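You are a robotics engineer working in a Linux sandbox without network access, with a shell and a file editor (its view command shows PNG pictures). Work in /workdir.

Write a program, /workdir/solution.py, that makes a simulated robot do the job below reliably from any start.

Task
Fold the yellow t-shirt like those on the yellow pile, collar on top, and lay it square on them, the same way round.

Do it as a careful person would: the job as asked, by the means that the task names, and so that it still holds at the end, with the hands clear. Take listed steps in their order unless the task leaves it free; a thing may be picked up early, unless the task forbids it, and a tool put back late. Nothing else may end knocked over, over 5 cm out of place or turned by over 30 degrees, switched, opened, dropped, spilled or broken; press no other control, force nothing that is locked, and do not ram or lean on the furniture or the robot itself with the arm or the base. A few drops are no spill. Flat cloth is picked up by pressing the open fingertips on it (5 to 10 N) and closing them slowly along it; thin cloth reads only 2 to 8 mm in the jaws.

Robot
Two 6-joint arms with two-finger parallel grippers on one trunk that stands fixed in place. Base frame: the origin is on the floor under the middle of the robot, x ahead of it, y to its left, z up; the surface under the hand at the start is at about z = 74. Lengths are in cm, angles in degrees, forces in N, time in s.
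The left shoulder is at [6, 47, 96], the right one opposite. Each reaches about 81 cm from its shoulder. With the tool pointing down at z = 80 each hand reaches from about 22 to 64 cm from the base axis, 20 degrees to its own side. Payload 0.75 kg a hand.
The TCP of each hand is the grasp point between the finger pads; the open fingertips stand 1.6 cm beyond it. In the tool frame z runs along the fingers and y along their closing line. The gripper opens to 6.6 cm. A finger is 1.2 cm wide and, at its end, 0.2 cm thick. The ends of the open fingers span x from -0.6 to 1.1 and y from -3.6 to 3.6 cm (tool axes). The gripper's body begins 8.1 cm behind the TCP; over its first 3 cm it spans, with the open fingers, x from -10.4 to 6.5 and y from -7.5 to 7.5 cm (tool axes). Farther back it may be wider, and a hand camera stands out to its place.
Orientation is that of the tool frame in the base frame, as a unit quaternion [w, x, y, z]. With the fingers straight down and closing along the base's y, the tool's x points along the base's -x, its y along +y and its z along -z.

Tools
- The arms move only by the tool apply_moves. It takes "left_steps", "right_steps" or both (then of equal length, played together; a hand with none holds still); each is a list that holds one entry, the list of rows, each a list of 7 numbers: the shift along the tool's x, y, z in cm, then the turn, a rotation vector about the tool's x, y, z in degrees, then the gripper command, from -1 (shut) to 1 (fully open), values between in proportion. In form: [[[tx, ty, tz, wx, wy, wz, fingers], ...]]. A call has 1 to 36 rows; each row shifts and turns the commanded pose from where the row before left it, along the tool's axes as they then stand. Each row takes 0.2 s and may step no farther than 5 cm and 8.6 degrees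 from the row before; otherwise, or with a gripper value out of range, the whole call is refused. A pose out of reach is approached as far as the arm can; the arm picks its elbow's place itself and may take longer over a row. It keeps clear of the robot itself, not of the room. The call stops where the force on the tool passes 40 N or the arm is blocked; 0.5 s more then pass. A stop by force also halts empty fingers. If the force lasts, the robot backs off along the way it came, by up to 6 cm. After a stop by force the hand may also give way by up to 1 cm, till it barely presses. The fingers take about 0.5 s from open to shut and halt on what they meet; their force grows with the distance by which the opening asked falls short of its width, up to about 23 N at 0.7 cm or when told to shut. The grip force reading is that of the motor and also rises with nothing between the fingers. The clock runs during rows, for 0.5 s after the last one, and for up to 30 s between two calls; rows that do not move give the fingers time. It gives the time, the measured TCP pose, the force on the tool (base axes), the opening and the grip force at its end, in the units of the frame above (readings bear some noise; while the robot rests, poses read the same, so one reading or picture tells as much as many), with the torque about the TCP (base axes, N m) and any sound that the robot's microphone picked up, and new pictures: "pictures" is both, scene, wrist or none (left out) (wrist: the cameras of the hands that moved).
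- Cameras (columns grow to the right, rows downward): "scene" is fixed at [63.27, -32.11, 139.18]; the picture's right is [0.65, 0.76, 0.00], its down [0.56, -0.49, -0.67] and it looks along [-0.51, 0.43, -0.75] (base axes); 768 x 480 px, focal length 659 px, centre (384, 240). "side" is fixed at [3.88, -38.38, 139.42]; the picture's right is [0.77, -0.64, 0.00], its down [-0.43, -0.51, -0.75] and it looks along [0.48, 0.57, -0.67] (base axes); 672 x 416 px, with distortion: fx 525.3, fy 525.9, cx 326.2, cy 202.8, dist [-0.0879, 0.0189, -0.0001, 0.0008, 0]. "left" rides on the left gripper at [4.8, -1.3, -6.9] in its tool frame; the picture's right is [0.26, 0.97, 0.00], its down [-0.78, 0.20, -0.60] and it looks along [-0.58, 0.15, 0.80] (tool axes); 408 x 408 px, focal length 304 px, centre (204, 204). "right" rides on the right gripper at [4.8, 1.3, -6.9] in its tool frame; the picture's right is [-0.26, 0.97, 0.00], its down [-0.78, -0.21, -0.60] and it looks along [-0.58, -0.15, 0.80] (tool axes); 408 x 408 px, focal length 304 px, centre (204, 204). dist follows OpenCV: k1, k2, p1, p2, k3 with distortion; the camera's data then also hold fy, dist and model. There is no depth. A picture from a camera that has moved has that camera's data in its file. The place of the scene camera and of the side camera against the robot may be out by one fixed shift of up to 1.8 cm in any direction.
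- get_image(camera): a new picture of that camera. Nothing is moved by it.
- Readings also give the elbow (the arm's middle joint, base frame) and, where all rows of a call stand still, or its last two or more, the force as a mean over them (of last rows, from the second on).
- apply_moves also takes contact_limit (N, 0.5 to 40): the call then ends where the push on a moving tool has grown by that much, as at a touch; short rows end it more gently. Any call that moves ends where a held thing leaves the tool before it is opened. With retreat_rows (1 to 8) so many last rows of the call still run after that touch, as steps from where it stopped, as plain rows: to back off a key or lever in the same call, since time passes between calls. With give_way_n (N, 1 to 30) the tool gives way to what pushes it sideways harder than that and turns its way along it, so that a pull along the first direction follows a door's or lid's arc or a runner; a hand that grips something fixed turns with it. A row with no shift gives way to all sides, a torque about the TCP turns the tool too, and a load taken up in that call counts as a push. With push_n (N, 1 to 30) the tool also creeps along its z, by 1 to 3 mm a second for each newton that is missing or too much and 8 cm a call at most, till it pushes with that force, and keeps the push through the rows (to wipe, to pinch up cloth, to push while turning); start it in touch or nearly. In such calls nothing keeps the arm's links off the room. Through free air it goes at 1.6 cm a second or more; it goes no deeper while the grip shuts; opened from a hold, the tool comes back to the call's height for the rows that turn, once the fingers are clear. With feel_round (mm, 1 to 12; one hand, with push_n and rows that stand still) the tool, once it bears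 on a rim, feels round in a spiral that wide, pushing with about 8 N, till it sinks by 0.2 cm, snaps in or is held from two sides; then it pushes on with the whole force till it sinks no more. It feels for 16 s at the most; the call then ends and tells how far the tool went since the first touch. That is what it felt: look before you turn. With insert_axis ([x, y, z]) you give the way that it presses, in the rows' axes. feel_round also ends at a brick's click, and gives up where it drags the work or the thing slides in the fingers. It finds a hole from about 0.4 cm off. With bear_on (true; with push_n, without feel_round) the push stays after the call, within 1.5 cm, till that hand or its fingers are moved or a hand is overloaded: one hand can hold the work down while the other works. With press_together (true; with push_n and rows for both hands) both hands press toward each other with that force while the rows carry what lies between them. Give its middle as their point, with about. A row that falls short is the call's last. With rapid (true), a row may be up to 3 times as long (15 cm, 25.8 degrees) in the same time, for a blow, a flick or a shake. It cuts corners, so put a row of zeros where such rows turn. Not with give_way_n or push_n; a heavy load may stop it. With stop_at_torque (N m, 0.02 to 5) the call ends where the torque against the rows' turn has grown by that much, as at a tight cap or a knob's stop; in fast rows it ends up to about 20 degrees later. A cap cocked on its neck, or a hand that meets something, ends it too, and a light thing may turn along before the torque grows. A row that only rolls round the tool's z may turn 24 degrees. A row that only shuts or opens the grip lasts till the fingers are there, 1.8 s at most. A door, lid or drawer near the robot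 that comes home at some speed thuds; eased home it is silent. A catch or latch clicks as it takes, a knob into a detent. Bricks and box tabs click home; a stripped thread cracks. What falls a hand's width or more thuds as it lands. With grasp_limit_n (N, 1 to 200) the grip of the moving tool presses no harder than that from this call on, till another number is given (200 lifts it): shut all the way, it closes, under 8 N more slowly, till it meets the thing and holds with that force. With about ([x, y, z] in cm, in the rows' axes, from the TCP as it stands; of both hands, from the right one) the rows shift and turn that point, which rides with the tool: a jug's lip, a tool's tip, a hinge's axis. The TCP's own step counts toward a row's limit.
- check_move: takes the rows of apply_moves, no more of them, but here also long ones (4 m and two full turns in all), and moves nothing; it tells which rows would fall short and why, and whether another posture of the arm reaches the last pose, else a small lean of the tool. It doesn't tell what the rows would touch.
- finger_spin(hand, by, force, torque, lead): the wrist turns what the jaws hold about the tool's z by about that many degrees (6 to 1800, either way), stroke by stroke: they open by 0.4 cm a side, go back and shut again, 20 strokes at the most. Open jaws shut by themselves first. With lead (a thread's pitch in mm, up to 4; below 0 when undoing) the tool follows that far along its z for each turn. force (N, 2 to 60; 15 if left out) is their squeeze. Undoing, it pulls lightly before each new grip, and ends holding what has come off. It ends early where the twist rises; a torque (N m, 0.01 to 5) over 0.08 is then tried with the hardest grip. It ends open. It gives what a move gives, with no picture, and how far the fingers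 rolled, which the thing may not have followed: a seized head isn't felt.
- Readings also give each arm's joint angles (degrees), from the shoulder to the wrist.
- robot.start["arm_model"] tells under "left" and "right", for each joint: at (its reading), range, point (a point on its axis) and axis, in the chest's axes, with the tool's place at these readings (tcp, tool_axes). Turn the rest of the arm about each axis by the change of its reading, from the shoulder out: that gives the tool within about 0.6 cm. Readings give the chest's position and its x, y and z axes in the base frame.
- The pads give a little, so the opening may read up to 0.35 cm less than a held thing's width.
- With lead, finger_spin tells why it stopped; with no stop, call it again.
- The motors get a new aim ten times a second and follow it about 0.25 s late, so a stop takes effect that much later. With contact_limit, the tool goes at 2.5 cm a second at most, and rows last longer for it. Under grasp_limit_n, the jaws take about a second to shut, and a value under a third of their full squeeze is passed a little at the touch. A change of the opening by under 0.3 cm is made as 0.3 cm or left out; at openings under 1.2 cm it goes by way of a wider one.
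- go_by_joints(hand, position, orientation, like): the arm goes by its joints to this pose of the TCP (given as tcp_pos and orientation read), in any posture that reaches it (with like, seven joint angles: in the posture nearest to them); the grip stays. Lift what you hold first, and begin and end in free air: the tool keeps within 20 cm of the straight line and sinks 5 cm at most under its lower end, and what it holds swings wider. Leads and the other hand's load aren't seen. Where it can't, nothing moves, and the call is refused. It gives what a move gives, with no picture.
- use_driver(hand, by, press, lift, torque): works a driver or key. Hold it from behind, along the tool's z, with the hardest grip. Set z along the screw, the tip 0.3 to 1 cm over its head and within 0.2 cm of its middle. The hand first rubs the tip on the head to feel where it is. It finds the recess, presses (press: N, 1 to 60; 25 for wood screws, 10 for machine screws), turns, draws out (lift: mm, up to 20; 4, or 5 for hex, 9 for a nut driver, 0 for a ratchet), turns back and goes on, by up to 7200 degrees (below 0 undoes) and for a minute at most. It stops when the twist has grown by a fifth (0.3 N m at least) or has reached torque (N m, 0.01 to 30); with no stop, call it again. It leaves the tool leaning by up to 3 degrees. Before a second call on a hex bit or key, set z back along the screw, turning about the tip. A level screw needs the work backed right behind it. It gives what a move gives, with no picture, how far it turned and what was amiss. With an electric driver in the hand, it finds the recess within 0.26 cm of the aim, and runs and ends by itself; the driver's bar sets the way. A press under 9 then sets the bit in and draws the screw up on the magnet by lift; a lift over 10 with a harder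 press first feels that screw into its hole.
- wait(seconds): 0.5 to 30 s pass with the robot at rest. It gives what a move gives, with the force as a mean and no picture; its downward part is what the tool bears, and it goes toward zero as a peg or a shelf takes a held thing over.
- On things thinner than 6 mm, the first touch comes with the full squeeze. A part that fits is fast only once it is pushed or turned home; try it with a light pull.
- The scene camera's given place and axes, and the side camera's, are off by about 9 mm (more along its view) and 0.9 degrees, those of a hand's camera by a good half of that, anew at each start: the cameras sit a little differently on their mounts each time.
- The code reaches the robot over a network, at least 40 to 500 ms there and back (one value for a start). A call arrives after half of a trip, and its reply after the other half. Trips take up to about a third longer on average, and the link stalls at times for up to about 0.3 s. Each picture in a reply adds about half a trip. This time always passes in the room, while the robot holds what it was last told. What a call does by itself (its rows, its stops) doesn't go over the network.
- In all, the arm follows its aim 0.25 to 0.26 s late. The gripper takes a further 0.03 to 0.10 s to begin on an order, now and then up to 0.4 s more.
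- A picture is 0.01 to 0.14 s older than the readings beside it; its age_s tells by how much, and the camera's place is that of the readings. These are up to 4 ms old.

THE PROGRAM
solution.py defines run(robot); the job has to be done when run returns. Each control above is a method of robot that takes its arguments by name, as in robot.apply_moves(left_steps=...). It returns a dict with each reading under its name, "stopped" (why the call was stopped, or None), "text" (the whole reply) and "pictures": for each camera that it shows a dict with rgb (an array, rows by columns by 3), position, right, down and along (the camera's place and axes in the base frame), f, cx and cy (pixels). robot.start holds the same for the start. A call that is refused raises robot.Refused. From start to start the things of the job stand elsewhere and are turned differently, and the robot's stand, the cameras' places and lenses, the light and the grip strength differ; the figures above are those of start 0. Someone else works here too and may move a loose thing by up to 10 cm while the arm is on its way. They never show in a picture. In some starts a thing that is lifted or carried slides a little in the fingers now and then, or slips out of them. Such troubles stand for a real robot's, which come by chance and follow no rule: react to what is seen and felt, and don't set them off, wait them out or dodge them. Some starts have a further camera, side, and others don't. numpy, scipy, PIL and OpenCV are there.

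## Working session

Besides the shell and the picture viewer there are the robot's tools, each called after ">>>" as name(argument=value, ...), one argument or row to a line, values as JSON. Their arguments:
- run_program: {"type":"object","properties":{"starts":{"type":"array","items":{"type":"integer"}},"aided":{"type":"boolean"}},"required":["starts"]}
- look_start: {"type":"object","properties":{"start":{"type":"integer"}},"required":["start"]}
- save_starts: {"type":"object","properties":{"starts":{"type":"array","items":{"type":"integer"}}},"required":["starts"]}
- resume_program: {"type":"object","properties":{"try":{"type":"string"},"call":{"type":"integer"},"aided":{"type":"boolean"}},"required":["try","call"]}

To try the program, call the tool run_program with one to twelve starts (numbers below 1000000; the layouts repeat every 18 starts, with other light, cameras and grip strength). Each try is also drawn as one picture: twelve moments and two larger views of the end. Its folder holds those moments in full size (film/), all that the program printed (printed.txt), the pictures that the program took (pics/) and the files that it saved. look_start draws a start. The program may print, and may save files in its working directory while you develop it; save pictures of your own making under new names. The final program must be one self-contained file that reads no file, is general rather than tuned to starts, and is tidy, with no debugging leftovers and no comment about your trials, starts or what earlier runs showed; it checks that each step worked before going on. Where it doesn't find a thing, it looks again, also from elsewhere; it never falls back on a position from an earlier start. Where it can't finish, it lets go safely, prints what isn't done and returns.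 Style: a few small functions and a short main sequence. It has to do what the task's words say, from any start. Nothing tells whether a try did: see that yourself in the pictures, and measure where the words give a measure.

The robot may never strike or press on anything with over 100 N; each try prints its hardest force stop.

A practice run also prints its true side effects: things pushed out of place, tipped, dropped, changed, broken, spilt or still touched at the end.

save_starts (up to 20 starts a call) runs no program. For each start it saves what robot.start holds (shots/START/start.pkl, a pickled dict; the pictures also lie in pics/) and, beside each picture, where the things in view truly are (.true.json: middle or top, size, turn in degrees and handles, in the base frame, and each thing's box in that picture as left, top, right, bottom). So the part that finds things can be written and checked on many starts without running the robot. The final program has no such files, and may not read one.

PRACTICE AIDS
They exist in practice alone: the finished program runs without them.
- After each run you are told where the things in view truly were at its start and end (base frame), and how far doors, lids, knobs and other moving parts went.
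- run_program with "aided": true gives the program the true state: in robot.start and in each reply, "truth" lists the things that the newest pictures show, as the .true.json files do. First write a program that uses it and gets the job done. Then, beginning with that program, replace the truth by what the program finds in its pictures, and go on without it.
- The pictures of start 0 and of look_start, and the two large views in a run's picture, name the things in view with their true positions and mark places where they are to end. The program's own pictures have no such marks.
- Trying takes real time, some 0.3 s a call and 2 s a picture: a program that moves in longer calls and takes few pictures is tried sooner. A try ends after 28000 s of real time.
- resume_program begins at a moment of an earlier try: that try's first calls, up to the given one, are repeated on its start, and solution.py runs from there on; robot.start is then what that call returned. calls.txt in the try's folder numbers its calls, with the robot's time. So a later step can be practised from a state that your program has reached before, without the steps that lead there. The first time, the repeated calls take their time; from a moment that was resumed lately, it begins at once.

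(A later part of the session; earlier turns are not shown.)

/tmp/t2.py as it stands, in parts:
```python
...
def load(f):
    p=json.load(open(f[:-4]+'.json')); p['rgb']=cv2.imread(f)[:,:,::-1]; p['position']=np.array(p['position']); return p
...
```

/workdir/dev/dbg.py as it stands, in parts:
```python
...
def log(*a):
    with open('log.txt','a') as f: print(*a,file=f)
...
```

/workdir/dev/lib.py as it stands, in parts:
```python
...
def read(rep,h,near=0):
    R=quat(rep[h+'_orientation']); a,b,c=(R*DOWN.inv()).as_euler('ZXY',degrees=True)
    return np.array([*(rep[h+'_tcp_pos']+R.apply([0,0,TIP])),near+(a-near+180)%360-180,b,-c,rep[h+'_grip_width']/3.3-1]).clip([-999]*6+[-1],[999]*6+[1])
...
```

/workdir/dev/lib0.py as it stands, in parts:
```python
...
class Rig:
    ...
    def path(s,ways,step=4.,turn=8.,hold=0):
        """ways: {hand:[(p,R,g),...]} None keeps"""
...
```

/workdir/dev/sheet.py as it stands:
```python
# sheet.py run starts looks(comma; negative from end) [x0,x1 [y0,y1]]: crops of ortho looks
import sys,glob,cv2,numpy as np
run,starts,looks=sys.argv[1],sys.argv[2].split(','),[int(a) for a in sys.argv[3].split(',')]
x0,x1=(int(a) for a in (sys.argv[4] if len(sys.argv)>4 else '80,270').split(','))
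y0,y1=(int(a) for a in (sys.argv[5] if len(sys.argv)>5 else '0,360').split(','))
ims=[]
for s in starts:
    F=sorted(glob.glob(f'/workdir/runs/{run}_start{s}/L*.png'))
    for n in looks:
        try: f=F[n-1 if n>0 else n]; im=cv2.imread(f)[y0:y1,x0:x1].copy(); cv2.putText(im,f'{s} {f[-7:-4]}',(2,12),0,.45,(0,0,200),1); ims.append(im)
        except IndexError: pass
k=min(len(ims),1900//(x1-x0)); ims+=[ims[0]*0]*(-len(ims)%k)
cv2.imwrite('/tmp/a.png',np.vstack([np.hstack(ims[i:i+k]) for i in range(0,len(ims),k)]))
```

View /tmp/a.png

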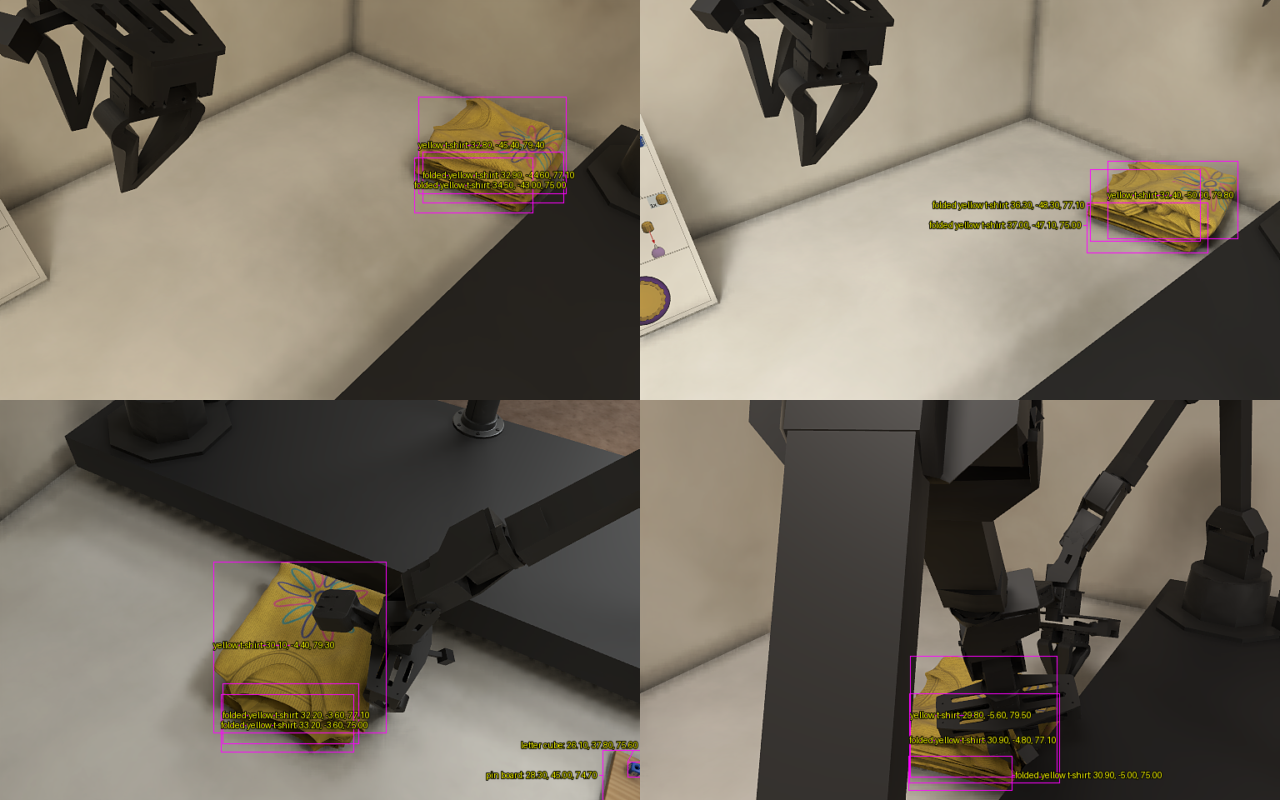

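```bash
cd /workdir; for r in runs/014_* runs/015_*; do echo -n "${r#runs/} "; grep PINCH $r/log.txt | sed "s/PINCH//; s/[{}' ]//g; s/0\././g" | tr '\n' ' '; echo; done; grep -E "take/pinch" runs/018_start20/log.txt | cut -c1-165 | sed 's/take.pinch.//' | head -14; grep -E "fold_side/pinch" runs/018_start28/log.txt | cut -c1-175 | sed 's/fold_side.pinch.//' | sed -n 9,24p
```

```text
014_start0 l:.59,r:.55 l:.31,r:.27 l:.66,r:.9 l:.86,r:.86 
014_start10 l:.32,r:.35 l:.32,r:.57 l:.46,r:.62 l:.85 
014_start12 l:.27,r:.34 l:.31,r:.34 l:.65,r:.75 
014_start13 l:.33,r:.33 l:.22,r:.3 l:.37 l:.59,r:.7 
014_start14 l:.3,r:.34 l:.3,r:.34 l:.65,r:.72 
014_start16 l:.3,r:.35 l:.33,r:.25 l:.5,r:.65 
014_start2 l:.34,r:.33 l:.31,r:.23 r:.49 l:.49,r:.62 l:.7 
014_start6 l:.35,r:.57 l:.34,r:.35 l:.66,r:.69 
014_start7 l:.3,r:.32 l:.28,r:.25 l:.71,r:.69 
014_start8 l:.37,r:.2 r:.48 l:.34,r:.34 l:.71,r:.65 
015_start0 l:.62,r:.74 l:.7,r:.66 l:.66,r:.66 l:.7,r:.9 
015_start10 l:.32,r:.35 l:.76,r:.71 l:.3,r:.48 l:.57,r:1.03 l:.53,r:1.15 l:.51,r:.6 l:.44,r:.0 l:.44,r:.02 r:.0 r:.0 r:.0 
015_start12 l:.31,r:.2 r:.68 r:.37 l:.34,r:.58 l:.58,r:.75 l:.65,r:.78 l:.44,r:.85 
015_start13 l:.33,r:.33 l:.3,r:.3 l:.33,r:.7 l:.59 l:.59,r:.59 l:.37,r:.52 
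015_start14 l:.27,r:.34 l:.27,r:.3 l:.68,r:.72 l:.91,r:.8 l:.65,r:.0 r:.0 r:.0 
015_start16 l:.33,r:.3 l:.33,r:.25 l:.42,r:.65 l:.68 l:.6,r:.0 r:.0 r:.0 r:.0 
015_start2 l:.33,r:.33 l:.72,r:.66 l:.43,r:.34 l:.72,r:.6 l:.77,r:.42 
015_start6 l:.59,r:.63 l:.29,r:.62 l:.71,r:.76 l:.71,r:.0 r:.0 r:.0 r:.0 
015_start7 l:.32,r:.35 l:.28,r:.57 l:.62,r:.32 r:.53 l:.62,r:.25 r:4.03 r:.0 r:.0 
015_start8 l:.37,r:.24 l:.37,r:.24 l:.65,r:.37 r:.37 r:.37 r:4.62 r:3.09 r:.41 l:.82,r:.41 r:.37 r:.58 l:.37,r:.95 
 38 shut_on t=114 l [ 45.6   4.4  75.6 -76.    0.3  24.2   0.5] off [-0.  -0.2 -0.9  0.5 -0.1 -0.6] F [-3.8  3.4  9.5] w 4.99 
 38 shut_on t=114 r [48.7 -9.1 75.6 98.8 -1.6 19.7  0.5] off [-0.  -0.4 -1.6  3.3  1.  -0.6] F [-3.9 -4.4  8.6] w 4.78 
 39 shut_on t=120 l [ 45.6   4.2  74.7 -75.5   0.2  23.6  -1. ] off [ 0.  -0.4 -0.   0.1 -0.1  0.3] F [-2.7  2.   8.9] w 0.35 
 39 shut_on t=120 r [ 48.7  -9.4  74.  102.1  -0.6  19.2  -1. ] off [ 0.2  0.5 -0.   0.2 -0.9  0.6] F [-0.4 -1.6  9.2] w 0.38 
 40 tuck/t=122 l [ 45.6   4.4  75.6 -76.    0.3  24.2   0.8] off [-0.2  0.1 -0.9  0.5 -0.8 -0.5] F [ 3.4 -2.4  5.2] w 5.92 
 40 tuck/t=122 r [48.7 -9.1 75.6 98.8 -1.6 19.7  0.8] off [-0.4 -0.4 -1.5  0.   1.5 -1.1] F [2.5 1.1 1.8] w 5.94 
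 41 shut_on t=124 l [ 45.6   4.4  75.6 -76.    0.3  24.2   0.8] off [ 0.1 -0.1 -0.9  0.5 -0.3  0. ] F [-4.6  4.4 11. ] w 5.94 
 41 shut_on t=124 r [48.7 -9.1 75.6 98.8 -1.6 19.7  0.8] off [ 0.   0.2 -1.6 -0.6  0.5 -0.4] F [-4.1 -5.1 11.5] w 5.95 
 42 shut_on t=131 l [ 45.8   4.3  74.7 -75.5   0.1  24.2  -1. ] off [ 0.2 -0.6 -0.  -0.3  0.5  0.6] F [-1.7  2.4 14.5] w 0.3 
 42 shut_on t=131 r [48.7 -8.9 74.  98.2 -1.1 19.4 -1. ] off [ 0.   0.7 -0.   0.5 -0.6  0.6] F [-0.3 -0.8 11.8] w 0.4 
 43 tuck/t=134 l [ 45.6   4.4  75.6 -76.    3.3  24.2   0.8] off [ 0.1  0.4 -0.7  0.3 -0.4 -0.7] F [0.7 0.1 7.6] w 5.89 
 43 tuck/t=134 r [48.7 -9.1 75.6 98.8  1.4 19.7  0.8] off [-0.8 -0.3 -1.3  0.5  1.3 -1.3] F [-3.1 -3.1  1.8] w 5.95 
 44 shut_on t=136 l [ 45.6   4.4  75.6 -76.    3.3  24.2   0.8] off [ 0.1  0.3 -0.7  0.3 -0.2 -0.4] F [-3.9  4.5 11.7] w 5.9 
 44 shut_on t=136 r [48.7 -9.1 75.6 98.8  1.4 19.7  0.8] off [-0.3  0.2 -1.5  0.3  0.3 -0.6] F [-4.8 -3.6 11.1] w 5.9 
 24 shut_on t=76 l [ 50.   18.   74.6 -90.4  -1.   27.6  -1. ] off [ 0.4 -0.5 -0.   0.   0.7  0.4] F [-2.8  1.9  8.9] w 0.43 
 24 shut_on t=76 r [ 49.8 -19.2  74.3  88.3  -0.7  28.1  -1. ] off [ 0.2  0.2 -0.  -0.2 -0.2  0.1] F [-5.3 -4.6  9.4] w 0.22 
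 25 t=78 r [ 50.  -19.2  74.9  88.6  -1.4  28.4   0.3] off [-0.1 -0.  -0.5  0.1  0.2 -0.2] F [ 2.3 -1.1  3. ] w 4.32 
 26 shut_on t=80 r [ 50.  -19.2  74.9  88.6  -1.4  28.4   0.3] off [ 0.3  0.1 -0.5 -0.6 -0.4  0.4] F [-6.4 -5.3 10.6] w 4.28 
 27 shut_on t=82 r [ 50.2 -19.1  74.4  88.   -1.8  28.8  -1. ] off [-0.2  0.1 -0.1 -0.1  0.5  0. ] F [-2.4  0.4  3.3] w 3.31 ERR stopped in row 3 (right hand):
 28 shut_on t=89 r [ 50.1 -19.   74.4  87.9  -1.2  28.8  -1. ] off [ 0.5  0.3 -0.  -0.3 -0.7  0.6] F [-5.6 -4.1 11.3] w 0.32 
```

```bash
cd /workdir; python3 dev/sheet.py 018 18,19,20,21,24,25,26,28,31,32 3,5 10,320 70,350
```

```text
(no output)
```

View /tmp/a.png

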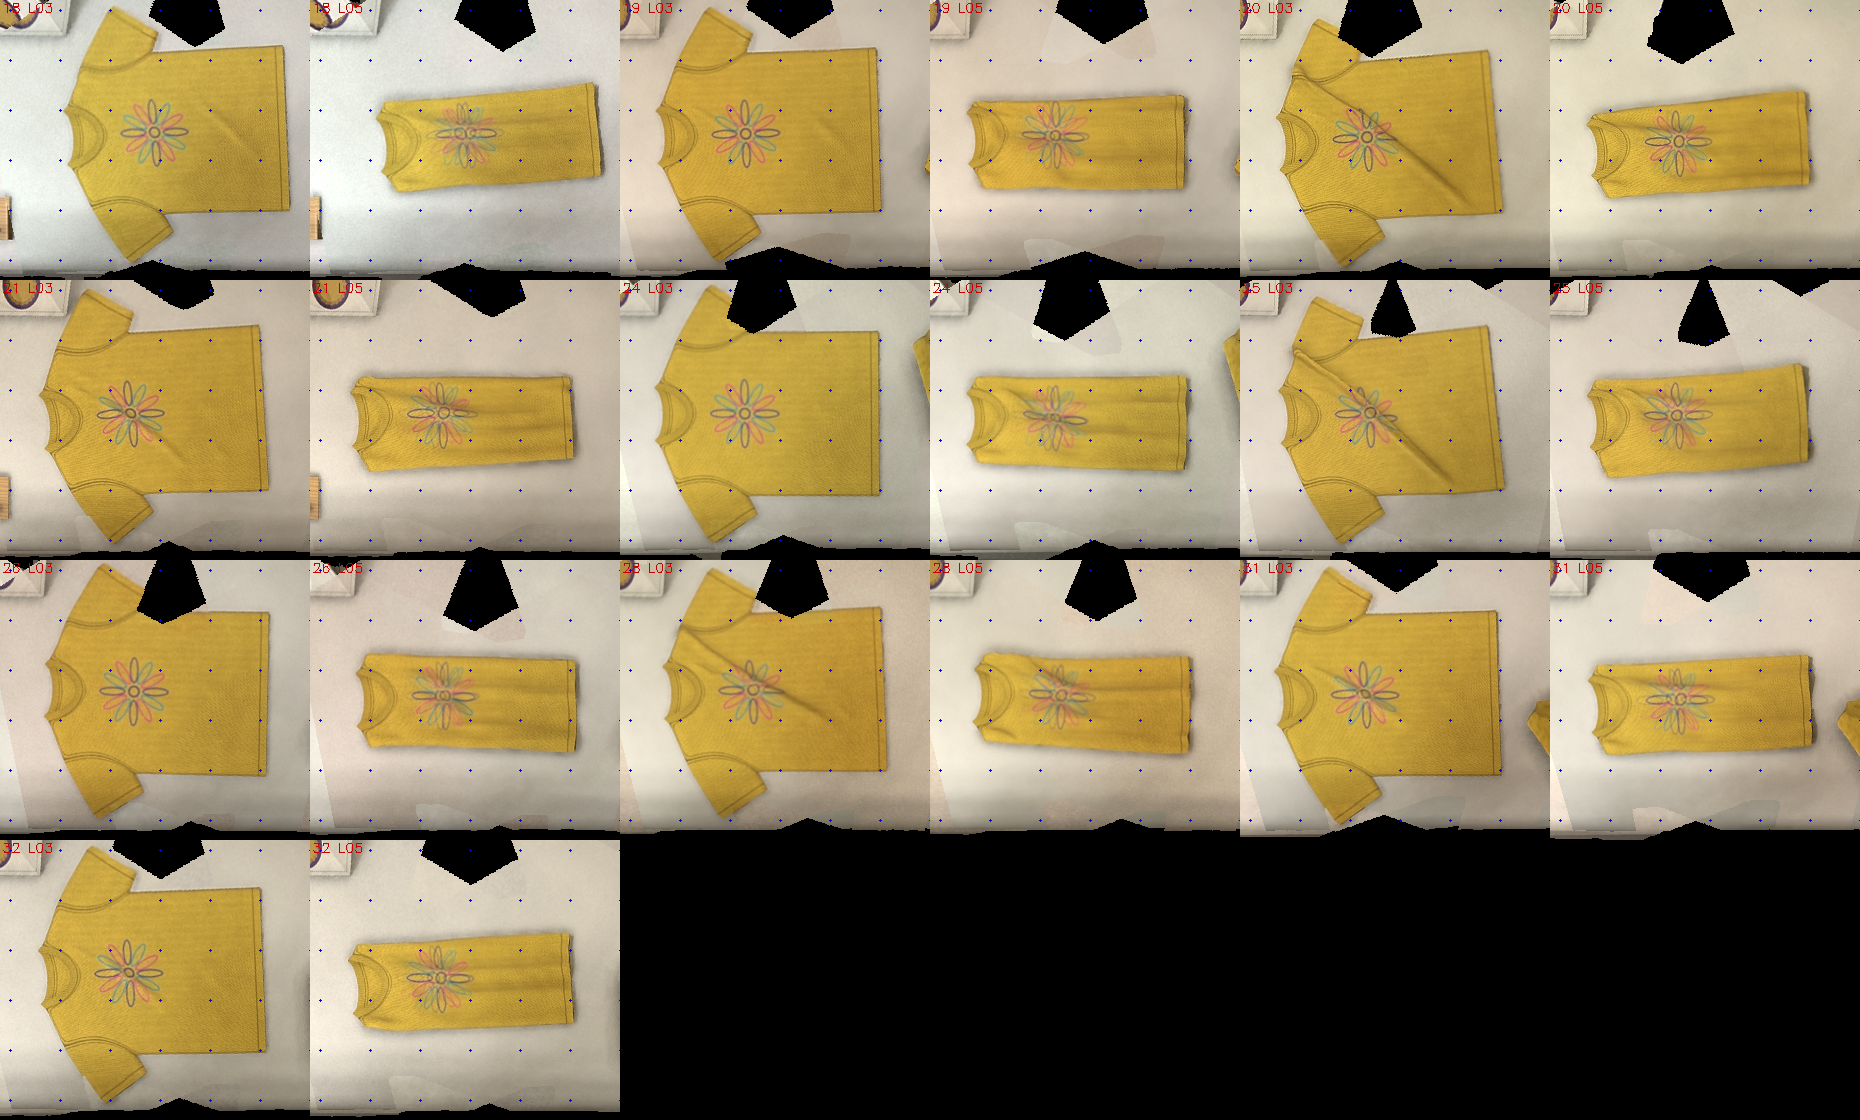

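```bash
cd /workdir; python3 - <<'EOF'
import cv2,numpy as np,glob,json
def crop(f,P,r=15,S=380):
    d=json.load(open(f[:-4]+'.json')); im=cv2.imread(f); q=np.array([d['right'],d['down'],d['along']])@(np.array(P)-d['position'])
    u,v=d['cx']+d['f']*q[0]/q[2],d['cy']+d['f']*q[1]/q[2]; k=S/(2*r*d['f']/q[2])
    o=cv2.warpAffine(im,np.array([[k,0,S/2-k*u],[0,k,S/2-k*v]]),(S,S),flags=cv2.INTER_CUBIC); cv2.putText(o,f[9:16]+f[-14:-4],(2,12),0,.45,(0,0,255),1); return o
R=[]
for s,n,m,P in ((20,91,88,(32,-5,79)),(26,89,86,(31,-4,79))):
    b=f'runs/018_start{s}/pics/'; R.append(np.hstack([crop(b+f'{n:03d}_left.png',P,18),crop(b+f'{n:03d}_right.png',P,18),crop(b+f'{m:03d}_scene.png',P,18),crop(b+f'{m-2:03d}_scene.png',(42,-3,79),20),crop(b+f'{m-2:03d}_side.png',(42,-3,79),20)]))
cv2.imwrite('/tmp/a.png',np.vstack(R))
EOF
```

```text
Traceback (most recent call last):
  File "<stdin>", line 8, in <module>
  File "<stdin>", line 3, in crop
FileNotFoundError: [Errno 2] No such file or directory: 'runs/018_start20/pics/091_left.json'
```

View /tmp/a.png

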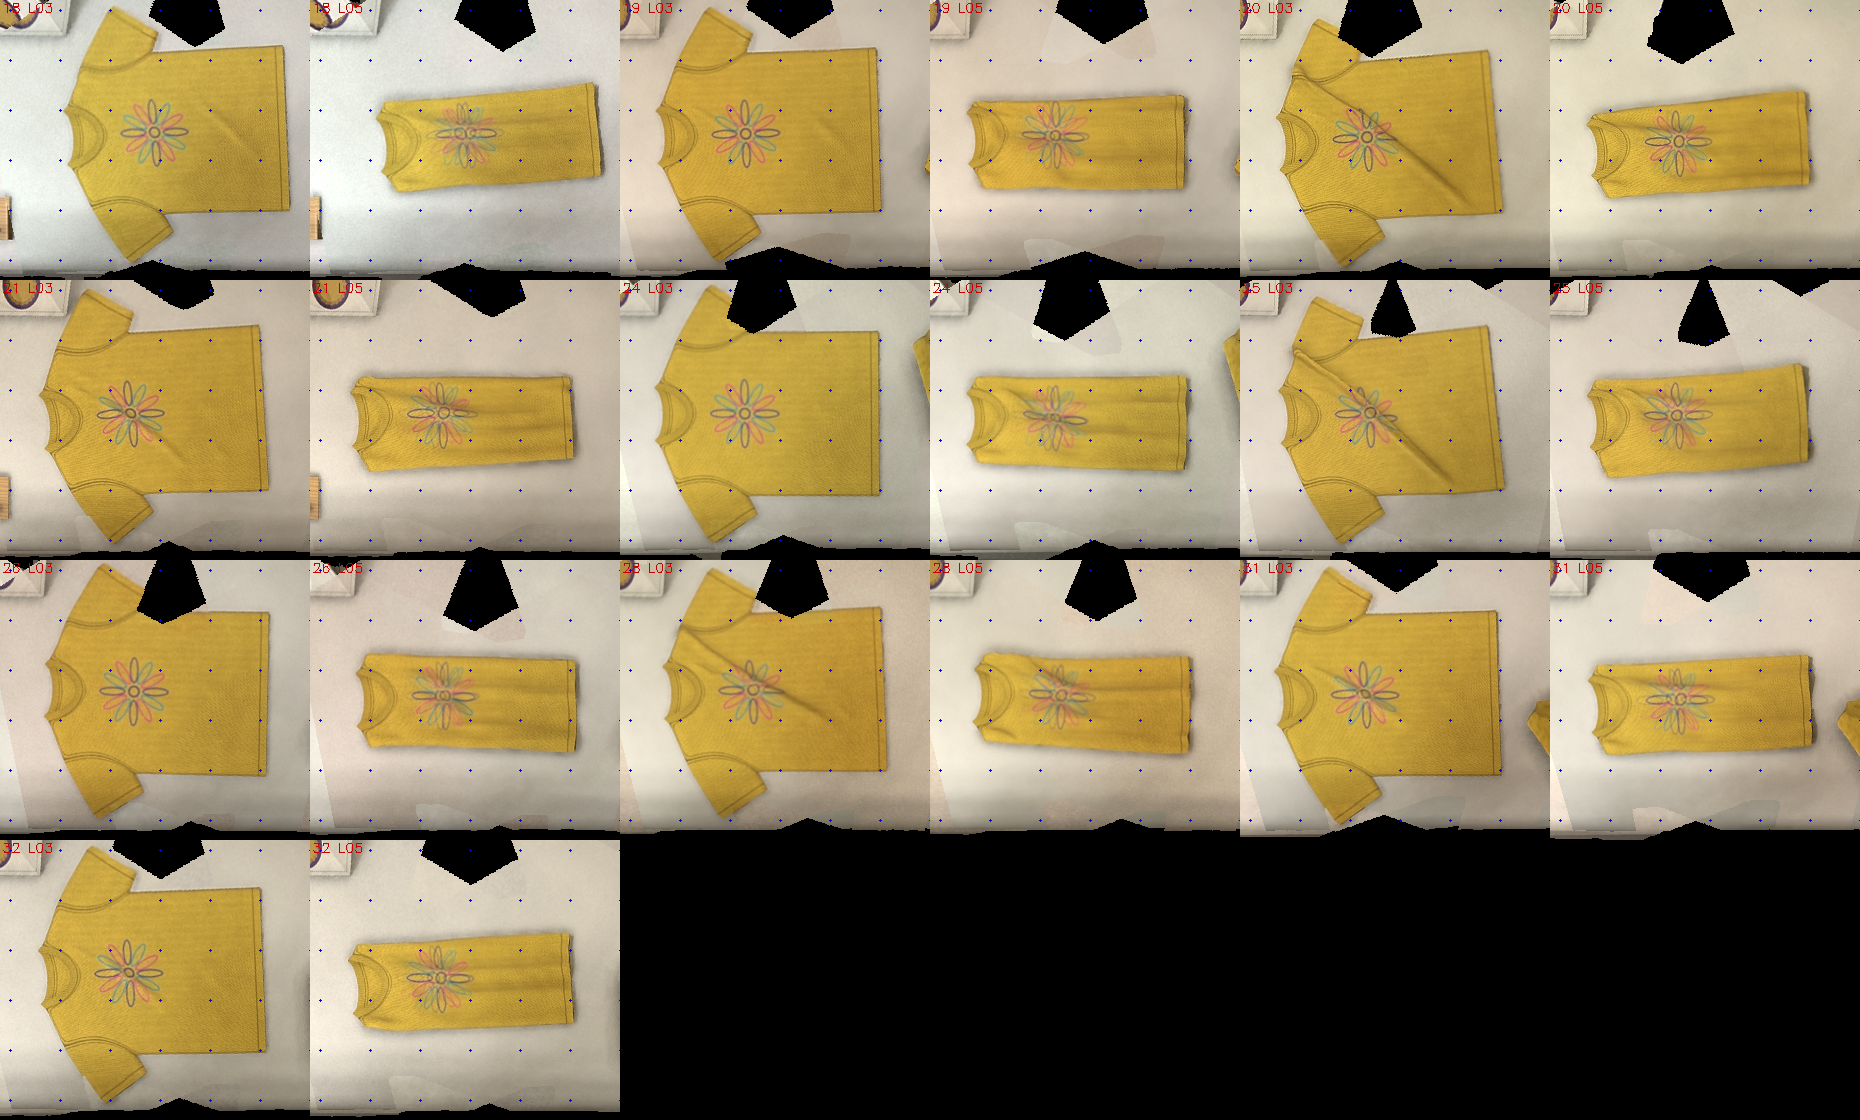

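```bash
cd /workdir; cat > dev/crop.py <<'EOF'
import cv2,numpy as np,glob,json,os
def crop(f,P,r=15,S=380):
    d=json.load(open(f[:-4]+'.json')); im=cv2.imread(f); q=np.array([d['right'],d['down'],d['along']])@(np.array(P)-d['position'])
    u,v=d['cx']+d['f']*q[0]/q[2],d['cy']+d['f']*q[1]/q[2]; k=S/(2*r*d['f']/q[2])
    o=cv2.warpAffine(im,np.array([[k,0,S/2-k*u],[0,k,S/2-k*v]]),(S,S),flags=cv2.INTER_CUBIC); cv2.putText(o,f.split('/')[-3][4:]+' '+os.path.basename(f)[:-4],(2,12),0,.45,(0,0,255),1); return o
def pics(run,cam): return sorted(glob.glob(f'/workdir/runs/{run}/pics/*_{cam}.png'))
EOF
python3 - <<'EOF'
import sys; sys.path.insert(0,'dev'); from crop import *
R=[]
for s,P in ((20,(32,-5,79)),(26,(31,-4,79))):
    r=f'018_start{s}'; S=pics(r,'scene'); n=os.path.basename(S[-1])[:3]; L=[f for f in pics(r,'left') if os.path.basename(f)[:3]>n][0]
    R.append(np.hstack([crop(L,P,18),crop(L.replace('left','right'),P,18),crop(S[-1],P,18),crop(S[-3],(42,-3,79),20),crop(S[-3].replace('scene','side'),(42,-3,79),20)]))
cv2.imwrite('/tmp/b.png',np.vstack(R))
EOF
```

```text
Traceback (most recent call last):
  File "<stdin>", line 5, in <module>
  File "/workdir/dev/crop.py", line 3, in crop
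    d=json.load(open(f[:-4]+'.json')); im=cv2.imread(f); q=np.array([d['right'],d['down'],d['along']])@(np.array(P)-d['position'])
                ~~~~^^^^^^^^^^^^^^^^
FileNotFoundError: [Errno 2] No such file or directory: '/workdir/runs/018_start20/pics/115_side.json'
```

View /tmp/b.png

```text
The path /tmp/b.png does not exist. Please provide a valid path.
```

```bash
cd /workdir; python3 - <<'EOF'
import sys; sys.path.insert(0,'dev'); from crop import *
R=[]
for s,P in ((20,(32,-5,79)),(26,(31,-4,79))):
    r=f'018_start{s}'; S=pics(r,'scene'); n=os.path.basename(S[-1])[:3]; L=[f for f in pics(r,'left') if os.path.basename(f)[:3]>n][0]
    R.append(np.hstack([crop(L,P,18),crop(L.replace('left','right'),P,18),crop(S[-1],P,18),crop(S[-4],(52,-3,79),20),crop(S[-3],(42,-3,79),20)]))
cv2.imwrite('/tmp/b.png',np.vstack(R))
EOF
```

```text
(no output)
```

View /tmp/b.png

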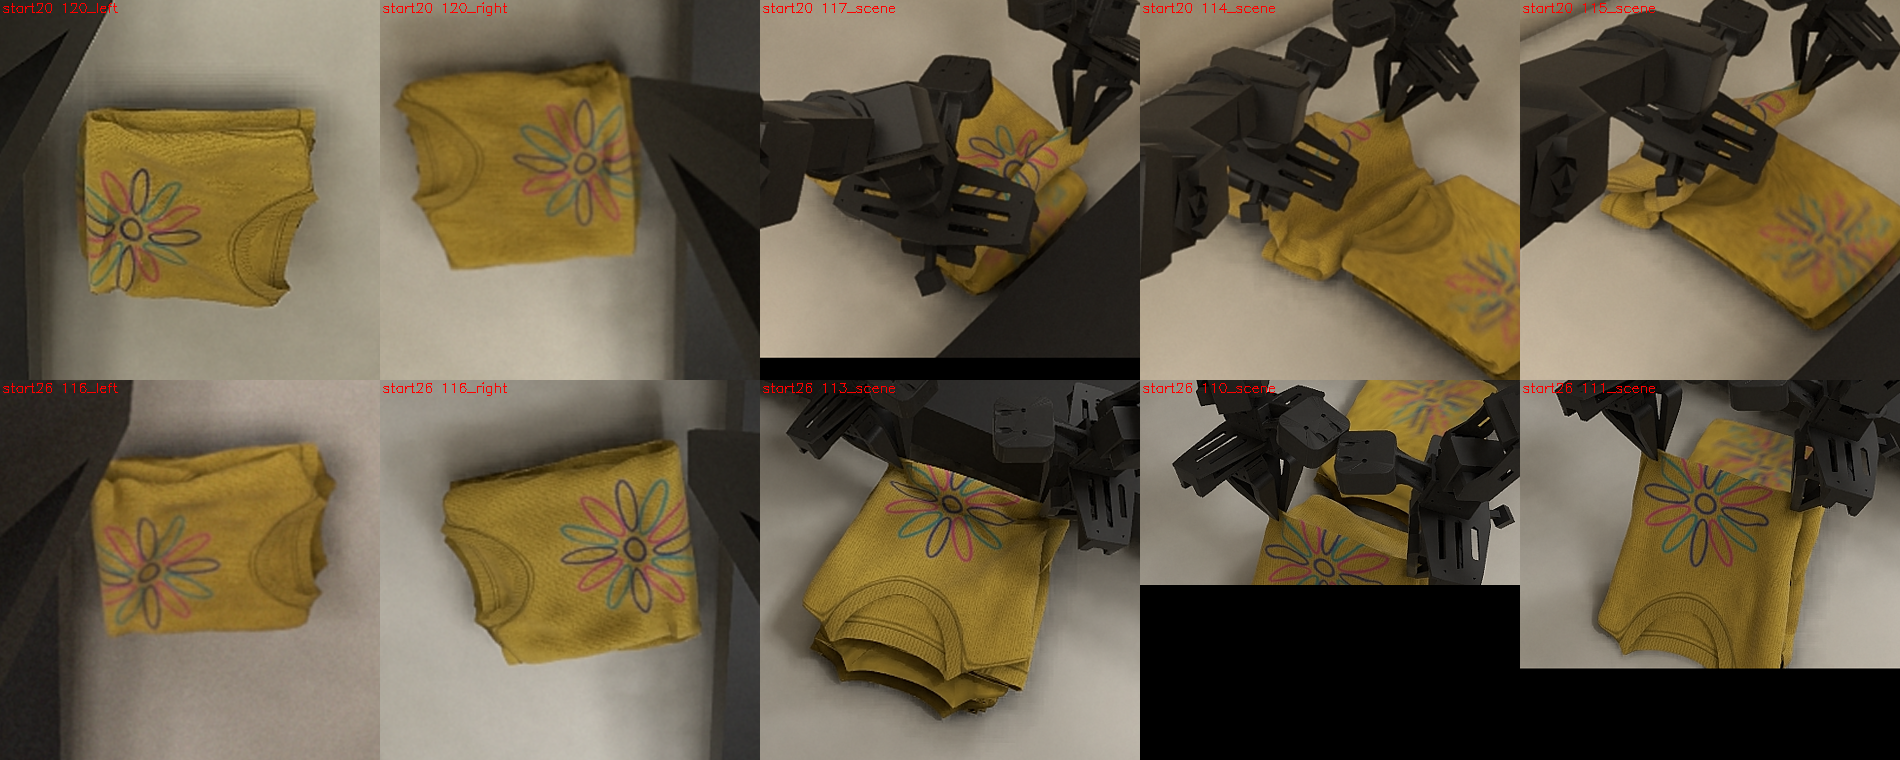

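```bash
cd /workdir; for s in 25 26 24; do echo == $s; grep -E "push t=|PILE|LOOK (8|9|1[0-9])" runs/018_start$s/log.txt | sed -E "s/\('neck'.*'top', [0-9.]+\),?//; s/move_pile.//; s/ +/ /g" | cut -c1-150; done; grep "push" runs/018_start26/log.txt | tail -4 | cut -c1-400
```

```text
== 25
LOOK 8 call 53 _pile/pile [ ([46.0, -45.0, 77.1], -71.0)]
PILE 45.1-45.0j 19.4
 56 push t=169 r [ 50.2 -55.9 75.2 107.5 1.8 -2. 1. ] off [ 0.1 -0.1 -0.7 0.4 0.6 -0. ] F [0.6 1.1 3.1] w 6.6 
 57 push t=177 r [ 36.5 -32. 74.5 97.7 -3.1 -1.4 1. ] off [ 0.2 -0.7 -0.4 -0.8 0.3 -0.5] F [ 2.4 -1.9 3.2] w 6.6 
 58 push t=178 r [ 35.8 -30.6 74.5 97.2 -3.4 -1.2 1. ] off [-0.3 0.2 -0.4 0.2 0.2 -0.2] F [ 2.4 0.4 -0.7] w 6.6 
 59 push t=179 r [ 35.8 -32.4 76. 97.4 -3.2 -1.4 1. ] off [-0.1 0.3 -0.2 0.7 -0.2 0. ] F [ 3. 1.4 -2.6] w 6.6 
LOOK 9 call 61 _pile/pile [ ([36.2, -20.4, 77.1], -89.0), ([36.5, -21.2, 75.0], -88.0)]
PILE 35.3-20.2j 1.5
 64 push t=190 r [ 36.8 -32.1 75.2 89.7 -3.8 -1. 1. ] off [ 0. 0.4 0.3 0.9 -0.5 0.5] F [1.1 0.4 0.8] w 6.6 
 65 push t=193 r [ 34.4 -11.8 75.5 91.6 -5.5 1.1 1. ] off [ 0.2 -0.8 -0.6 -0.6 -0.2 -0.6] F [-2.3 -4.6 2.8] w 6.6 
 66 push t=194 r [ 34.7 -14.6 76. 91. -5.7 0.4 1. ] off [-0.4 0.3 -0.8 0.7 0.6 -0.8] F [ 2.5 2.4 -2.3] w 6.6 
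LOOK 10 call 69 _dpile/docked_pile [ ([35.5, -3.1, 77.1], -95.0)]
PILE docked 35.1-3.1j -3.5
LOOK 11 call 80 _pile/pile [ ([35.4, -3.1, 77.1], -94.0)]
PILE 34.0-2.7j -2.5
 83 push t=247 l [ 34.5 9.2 75.2 -89.8 0.2 6.1 1. ] off [-0.2 0.5 -0.8 -0.2 -0.4 -1.1] F [-0.6 1. 2.2] w 6.56 
 84 push t=250 l [ 33.9 -4.8 74.4 -89.8 0.2 6.2 1. ] off [ 0.8 0.7 0.4 1. 0.1 -0.5] F [-3.1 6.7 2.7] w 6.57 
 85 push t=251 l [ 34.8 -2.1 76. -88.8 0.3 5.7 1. ] off [-1. -0.2 -1.6 -1. -0.8 -1.3] F [ 3.3 -5.4 -1.6] w 6.56 
LOOK 12 call 87 _pile/pile [ ([35.1, -14.4, 77.1], -93.0), ([35.5, -14.2, 75.0], -93.0)]
PILE 33.4-14.1j -2.7
 90 push t=267 r [ 30.6 -2. 75.2 -94.5 6.2 7. 1. ] off [-0.3 -0.2 -1. 0.3 -0.2 0.6] F [0.7 2. 2. ] w 6.6 
 91 push t=274 r [ 34.3 -29.1 74.2 -73.8 3.4 11.2 1. ] off [-0.5 0.5 0. -0.1 -0.3 -0.1] F [1.1 4.2 0.9] w 6.6 
 92 push t=278 r [ 37.8 -37.4 74.2 -66.5 1.2 12.1 1. ] off [ 0.1 -0.2 0.1 -0.3 -0.1 -0.1] F [-0.6 0.5 -0.3] w 6.6 
 93 push t=278 r [ 37. -35.9 76. -66.8 1.1 12.1 1. ] off [ 0.1 -0.3 -0.5 0.5 -0.2 0.1] F [ 1.6 0.6 -3.6] w 6.6 
LOOK 13 call 95 _pile/pile [ ([44.8, -47.1, 77.1], -74.0), ([44.9, -46.0, 75.0], -75.0)]
PILE 43.7-47.8j 17.0
 98 push t=294 r [ 57. -43.7 75.2 15.2 -6.2 -5.7 1. ] off [ 0.3 -0. -0.1 0.5 0.2 0.5] F [2.4 0. 1.4] w 6.6 
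 99 push t=296 r [ 49.3 -46. 75.1 15.2 -6.2 -5.9 1. ] off [-0.4 0.1 -1. -0.2 0.3 -1.2] F [ 4.5 0.7 -0.4] w 6.6 
100 push t=297 r [ 50.9 -45.3 76. 15. -5.9 -7.1 1. ] off [-0.5 -0.6 0. -0.1 -0.2 -0.3] F [-2.4 -0.4 0. ] w 6.6 
LOOK 14 call 102 _pile/pile [ ([36.3, -48.3, 77.1], -79.0), ([37.0, -47.1, 75.0], -79.0)]
PILE 34.7-47.3j 10.7
== 26
LOOK 8 call 53 _pile/pile [ ([39.8, -42.4, 77.1], -120.0), ([39.1, -42.6, 75.0], -122.0)]
PILE 38.5-42.8j -29.7
 56 push t=168 r [ 35.3 -54.7 75.2 58.4 0.4 4.9 1. ] off [-0.3 -0.1 -0.2 0.6 0. -0.9] F [-0.1 0. 1.5] w 6.6 
 57 push t=175 r [ 46.8 -31.9 75. 88.2 0.5 4.8 1. ] off [-0.2 -0.7 -0.1 -0.5 0.6 -0.3] F [-2.8 -2. 1.2] w 6.6 
 58 push t=176 r [ 46.6 -34.7 76. 87.7 1.1 4.5 1. ] off [-0.1 0.6 -0.9 0.2 0.9 -0.3] F [ 3.4 1.8 -2.3] w 6.6 
LOOK 9 call 60 _pile/pile [ ([43.8, -22.3, 77.1], -87.0), ([43.9, -23.0, 75.0], -89.0)]
PILE 42.6-23.0j 1.1
 63 push t=188 r [ 56.5 -24.2 75.2 179.3 -0.8 4.5 1. ] off [ 0.1 0.8 -0.4 0.1 0.1 -0.3] F [1.2 0.4 2. ] w 6.6 
 64 push t=191 r [ 43.6 -23.4 74.8 178.2 -0.7 4.7 1. ] off [ 0.1 -0.7 -0.7 0.3 0.5 0.5] F [4.9 1.8 0. ] w 6.6 
 65 push t=192 r [ 45.8 -24.2 76. 178.5 -0.2 5.2 1. ] off [-0.9 0.3 -0.3 0.1 0. 0.7] F [-1.4 -1.3 -0.4] w 6.6 
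LOOK 10 call 67 _pile/pile [ ([31.2, -22.5, 77.1], -87.0), ([32.3, -23.0, 75.0], -90.0)]
PILE 30.6-22.9j 1.1
 70 push t=203 r [ 29.7 -34.9 75.2 89.2 0.6 4.8 1. ] off [ 0.1 0.6 0.4 -0.2 -0.6 0.8] F [ 0.7 -0.1 1.7] w 6.6 
 71 push t=207 r [ 32.7 -13.5 75.6 94.5 0.8 4.5 1. ] off [-0.3 -0.6 -0.6 -0.4 0.4 -0.4] F [-2.3 -3.5 1.3] w 6.6 
 72 push t=208 r [ 32.7 -16. 76. 94.1 1.2 4.1 1. ] off [-0.2 0.3 -0.7 0.4 0.5 -0.6] F [ 2.2 2.6 -2.9] w 6.6 
LOOK 11 call 75 _dpile/docked_pile [ ([32.2, -3.4, 77.1], -82.0)]
PILE docked 32.3-4.2j 7.5
LOOK 12 call 89 _pile/pile [ ([32.2, -3.4, 77.1], -82.0)]
PILE 30.9-4.1j 5.9
 92 push t=276 l [ 29.7 7.8 75.2 -81.9 1.8 4. 1. ] off [-0. 0.5 -1.1 -0.3 -0.2 -1.1] F [ 0.3 -0.5 1.6] w 6.6 
 93 push t=278 l [ 31.2 -6.1 74.1 -81.9 2. 4.2 1. ] off [-1.2 13.5 -0.1 -1.6 -0.8 -2.7] F [0.6 0.4 0. ] w 6.6 ERR stopped in row 4 (left hand): the fo
== 24
LOOK 8 call 50 _pile/pile []
PILE 50.2-37.8j 13.7
 53 push t=174 r [ 53.8 -49.2 75.2 101.6 4.2 2.5 1. ] off [ 0. 0.1 -0.5 0.4 0.5 -0.3] F [0.8 0.9 2.4] w 6.61 
 54 push t=178 r [ 44.6 -31.9 74.7 88. 2.5 0.3 1. ] off [ 0. -0.8 -0.6 -0.8 0.5 -0.4] F [ 4.6 -0.3 0.8] w 6.61 
 55 push t=179 r [ 44.6 -34.7 76. 87.2 3. -0.2 1. ] off [-0. 0.5 -0.2 0.7 0. 0.2] F [ 3.3 1.4 -2.1] w 6.61 
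LOOK 9 call 57 _pile/pile [ ([45.7, -21.9, 77.1], -93.0)]
PILE 45.2-22.3j -2.6
 60 push t=193 r [ 59. -24. 75.2 175.3 3. 2.3 1. ] off [-0.3 0.9 -0.1 0.8 -0.1 -0.1] F [-0.6 -0.4 1.4] w 6.61 
 61 push t=196 r [ 44.6 -24. 75.1 169. 4.3 5.1 1. ] off [ 0.3 -0.8 -1. -0.6 0.3 -0. ] F [ 6.3 2.4 -0.4] w 6.61 
 62 push t=198 r [ 46.9 -25. 76. 168.4 4.7 5.1 1. ] off [-0.9 0.5 -0.3 0.6 0.3 0.6] F [-1. -0.4 -0.5] w 6.61 
LOOK 10 call 64 _pile/pile [ ([32.6, -20.1, 77.1], -105.0), ([33.6, -21.5, 75.0], -103.0)]
PILE 32.5-20.2j -14.0
 67 push t=210 r [ 32.3 -32.5 75.2 73.9 0.9 -0.4 1. ] off [-0.1 0.7 0.8 0.8 -0.6 0.7] F [1.5 0.5 1.5] w 6.61 
 68 push t=217 r [ 36. -11.2 76. 91.3 0.6 -0.4 1. ] off [ 0.1 -0.9 -1.2 -1. 0.3 -0.6] F [-2.3 -4.3 2.9] w 6.61 
 69 push t=218 r [ 36.2 -14.1 76. 90.3 0.9 -1.1 1. ] off [-0.3 0.5 -1. 0.8 0.8 -0.6] F [ 3.3 4.5 -0.7] w 6.61 
LOOK 11 call 72 _dpile/docked_pile [ ([33.7, -0.9, 77.1], -89.0)]
PILE docked 34.0-1.4j 2.3
 90 push/_hover/hover t=274 l [ 29.7   7.8  78.6 -81.9   1.8   4.    1. ] off [ 0.1  0.3 -0.7 -0.2 -0.1 -1.1] F [-0.1 -1.   1.1] w 6.6 
 91 push/_hover/hover t=275 l [ 29.7   7.8  75.2 -81.9   1.8   4.    1. ] off [ 0.   0.4 -0.7 -0.3 -0.1 -1. ] F [ 0.5 -0.8  1.4] w 6.6 
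 92 push t=276 l [ 29.7   7.8  75.2 -81.9   1.8   4.    1. ] off [-0.   0.5 -1.1 -0.3 -0.2 -1.1] F [ 0.3 -0.5  1.6] w 6.6 
 93 push t=278 l [ 31.2  -6.1  74.1 -81.9   2.    4.2   1. ] off [-1.2 13.5 -0.1 -1.6 -0.8 -2.7] F [0.6 0.4 0. ] w 6.6 ERR stopped in row 4 (left hand): the force on the tool passed its limit at 40 N (the readings are from after the stop); the commanded pose is now the measured one
```

```bash
cd /workdir; python3 - <<'EOF'
import re,glob,numpy as np
for r in sorted(glob.glob('runs/01[458]_*')):
    L=open(r+'/log.txt').read().split('\n'); grp=[]; last=None
    for l in L:
        m=re.match(r'\s*\d+ (?:move_pile/)?push t=\d+ (\w) \[(.*?)\] off \[(.*?)\] F \[(.*?)\]',l)
        if m: grp.append((m[1],*[np.array(m[k].split(),float) for k in (2,3,4)],'ERR' in l))
        if (l.startswith('LOOK') or l.startswith('CRASH')):
            P=re.findall(r'\(\[([-\d., ]+)\], ([-\d.]+)\)',l); P={round(float(p.split(',')[2])):(complex(*map(float,p.split(',')[:2])),float(a)) for p,a in P}
            sh=(P[77][0]-P[75][0]) if len(P)==2 and 77 in P and 75 in P else None
            if len(grp)>=2:
                h,a,oa,_,_=grp[0]; k=-2 if not grp[-1][4] else -1; _,b,ob,F,e=grp[k]; d=complex(*(b-a)[:2]); o=complex(*a[:2])-(6+47j*(1 if h=='l' else -1))
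                print(r[5:].replace('_start','/'),h,'r%2.0f rad%5.1f len%3.0f lean%3.0f z0 %.1f z1 %.1f Fz%5.1f'%(abs(o),(d/o).real*abs(o)/abs(d),abs(d),a[5],a[2]+oa[2],b[2]+ob[2],F[2]),'JAM' if e else '', 'shear %.1f'%((sh-last)/d*abs(d)).real if sh is not None and last is not None else '')
            grp=[]; last=sh if sh is not None else last
EOF
```

```text
014/0 r r21 rad  0.6 len 11 lean  1 z0 75.2 z1 75.0 Fz  6.6  shear 0.5
014/0 r r44 rad -0.5 len 41 lean -0 z0 74.9 z1 74.2 Fz  3.3  
014/0 l r49 rad  0.9 len 11 lean  6 z0 74.3 z1 74.7 Fz  4.1  shear 2.2
014/0 r r52 rad -0.8 len 31 lean  6 z0 74.1 z1 74.2 Fz -2.1  shear -1.2
014/0 r r52 rad -1.0 len 10 lean  6 z0 75.4 z1 74.2 Fz  1.1  shear 1.9
014/10 r r32 rad -0.3 len 44 lean -1 z0 74.7 z1 75.0 Fz  4.0  
014/12 r r37 rad -0.3 len 39 lean  3 z0 74.8 z1 75.2 Fz  3.0  
014/13 r r19 rad  0.9 len 18 lean -1 z0 75.2 z1 74.8 Fz -1.5 JAM 
014/14 r r31 rad -0.1 len 37 lean -1 z0 74.9 z1 75.0 Fz  3.2  
014/14 r r69 rad -0.8 len 13 lean-45 z0 77.0 z1 74.7 Fz  4.2  
014/16 r r35 rad -0.3 len 45 lean -3 z0 75.1 z1 75.1 Fz  4.7  
014/16 r r70 rad -0.9 len 13 lean-46 z0 77.6 z1 75.1 Fz  2.4  
014/2 r r30 rad -0.3 len 43 lean -3 z0 74.7 z1 74.1 Fz  3.9  
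014/6 r r50 rad -0.5 len 39 lean -1 z0 74.5 z1 74.0 Fz  3.1  
014/7 r r44 rad -0.5 len 44 lean -6 z0 74.4 z1 74.1 Fz  4.2  
014/8 r r46 rad -0.9 len  8 lean  1 z0 74.8 z1 74.0 Fz  1.0  shear 1.4
014/8 r r26 rad  0.0 len 39 lean  0 z0 75.5 z1 75.2 Fz  7.2  
014/8 r r70 rad -0.8 len 13 lean-41 z0 76.0 z1 74.8 Fz  5.7  
015/0 r r37 rad -0.5 len 48 lean -0 z0 75.2 z1 75.5 Fz  2.1  
015/10 r r32 rad -0.3 len 47 lean -1 z0 75.4 z1 75.3 Fz  1.5  
015/10 r r64 rad -0.7 len  7 lean-29 z0 75.8 z1 75.1 Fz -0.7  
015/10 l r42 rad  0.8 len 14 lean  6 z0 74.8 z1 75.0 Fz  3.0  shear 1.3
015/10 r r59 rad -0.8 len 43 lean -3 z0 74.5 z1 74.5 Fz  1.8  shear -0.6
015/10 r r21 rad  0.8 len 11 lean  8 z0 75.4 z1 76.2 Fz  1.4  shear 4.5
015/10 r r46 rad -0.2 len  6 lean  8 z0 75.1 z1 74.3 Fz -0.3  
015/10 r r54 rad -1.0 len 11 lean -6 z0 75.8 z1 74.4 Fz -2.6  shear 3.0
015/10 r r41 rad -0.4 len  6 lean  8 z0 76.0 z1 75.1 Fz -2.0  shear -0.0
015/12 r r38 rad -0.4 len 43 lean  3 z0 75.2 z1 75.4 Fz  0.7  
015/12 l r45 rad  0.9 len 14 lean 11 z0 74.7 z1 75.3 Fz  2.5  shear 0.4
015/12 r r52 rad -0.8 len 31 lean  4 z0 74.5 z1 74.9 Fz -1.9  shear 1.3
015/13 r r33 rad -0.3 len 40 lean  1 z0 75.6 z1 76.1 Fz  2.0  
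015/14 r r31 rad -0.2 len 40 lean -1 z0 75.8 z1 76.1 Fz  5.0  
015/16 r r35 rad -0.4 len 48 lean -3 z0 75.7 z1 75.0 Fz  2.4  
015/16 r r67 rad -0.5 len  7 lean-43 z0 78.1 z1 76.3 Fz  3.1  
015/16 l r41 rad  0.6 len 14 lean 11 z0 75.5 z1 75.9 Fz  1.9  shear 0.4
015/2 r r30 rad -0.4 len 46 lean -3 z0 75.4 z1 75.0 Fz  1.7  
015/2 l r44 rad  0.9 len 14 lean  9 z0 74.4 z1 75.0 Fz  1.3  shear 1.1
015/2 r r54 rad -0.9 len 34 lean  9 z0 74.2 z1 74.8 Fz -1.3  shear 0.9
015/6 r r59 rad -1.0 len  8 lean  1 z0 75.5 z1 74.2 Fz -0.2  
015/6 r r41 rad -0.4 len 41 lean -1 z0 76.2 z1 76.5 Fz  2.6  
015/6 r r60 rad -0.7 len  5 lean -8 z0 76.0 z1 76.0 Fz  1.6  
015/6 r r41 rad  0.6 len  7 lean -3 z0 76.1 z1 76.3 Fz  1.8  
015/6 r r40 rad  0.7 len  7 lean -3 z0 76.1 z1 76.6 Fz  0.7  
015/6 l r48 rad  0.9 len 14 lean  7 z0 77.0 z1 78.8 Fz  4.0  
015/6 r r56 rad -0.6 len 39 lean 10 z0 76.4 z1 77.0 Fz  1.6  
015/6 r r64 rad -1.0 len 18 lean 13 z0 75.3 z1 74.9 Fz  3.3  
015/6 r r24 rad  0.7 len 12 lean  6 z0 76.1 z1 76.4 Fz  0.5  
015/7 r r44 rad -0.5 len 48 lean -6 z0 75.2 z1 75.0 Fz  1.4  
015/7 r r65 rad -0.3 len  7 lean-40 z0 76.9 z1 75.8 Fz  2.2  
015/8 r r46 rad -0.9 len 11 lean  1 z0 75.4 z1 74.8 Fz -0.5  shear 1.4
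015/8 r r23 rad  0.1 len 40 lean  0 z0 75.7 z1 76.2 Fz  2.4  
015/8 r r61 rad -0.7 len  5 lean -9 z0 75.3 z1 74.9 Fz  2.0  
015/8 r r68 rad -0.9 len 15 lean-45 z0 77.0 z1 74.7 Fz -0.2  
015/8 r r65 rad -0.9 len 12 lean-23 z0 75.6 z1 74.7 Fz  4.2  
015/8 l r53 rad  0.5 len 14 lean  5 z0 76.0 z1 77.0 Fz  6.1  
018/20 r r31 rad -0.4 len 24 lean  1 z0 74.8 z1 74.0 Fz  2.4  shear 0.2
018/20 r r28 rad  0.5 len 20 lean  1 z0 75.1 z1 74.9 Fz  1.2  shear 0.1
018/20 l r48 rad  0.8 len 14 lean  8 z0 74.5 z1 74.9 Fz  1.7  shear 0.9
018/20 r r49 rad -0.9 len 30 lean  7 z0 74.6 z1 74.6 Fz -0.6  shear 1.3
018/24 r r48 rad -0.5 len 20 lean  2 z0 74.7 z1 74.1 Fz  0.8  
018/24 r r58 rad -0.9 len 14 lean  2 z0 75.1 z1 74.1 Fz -0.4  
018/24 r r30 rad  0.6 len 22 lean -0 z0 76.0 z1 74.8 Fz  2.9  
018/25 r r45 rad -0.7 len 29 lean -2 z0 74.5 z1 74.1 Fz -0.7  
018/25 r r34 rad  0.3 len 20 lean -1 z0 75.5 z1 74.9 Fz  2.8  
018/25 l r47 rad  0.8 len 14 lean  6 z0 74.4 z1 74.8 Fz  2.7  shear 1.0
018/25 r r51 rad -0.8 len 36 lean  7 z0 74.2 z1 74.3 Fz -0.3  shear 0.9
018/25 r r51 rad -1.0 len  8 lean -6 z0 75.1 z1 74.1 Fz -0.4  shear 0.6
018/26 r r30 rad  0.2 len 26 lean  5 z0 75.0 z1 74.9 Fz  1.2  shear 0.1
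018/26 r r55 rad -0.9 len 13 lean  4 z0 74.8 z1 74.1 Fz  0.0  shear 1.0
018/26 r r27 rad  0.6 len 22 lean  5 z0 75.6 z1 75.0 Fz  1.3  
018/26 l r46 rad  0.9 len 14 lean  4 z0 74.1 z1 74.0 Fz  0.0 JAM 
018/31 r r33 rad -0.6 len 20 lean  5 z0 74.8 z1 74.2 Fz  1.3  shear -1.0
018/31 r r28 rad  0.5 len 20 lean  4 z0 75.2 z1 74.9 Fz  1.7  shear 0.0
```

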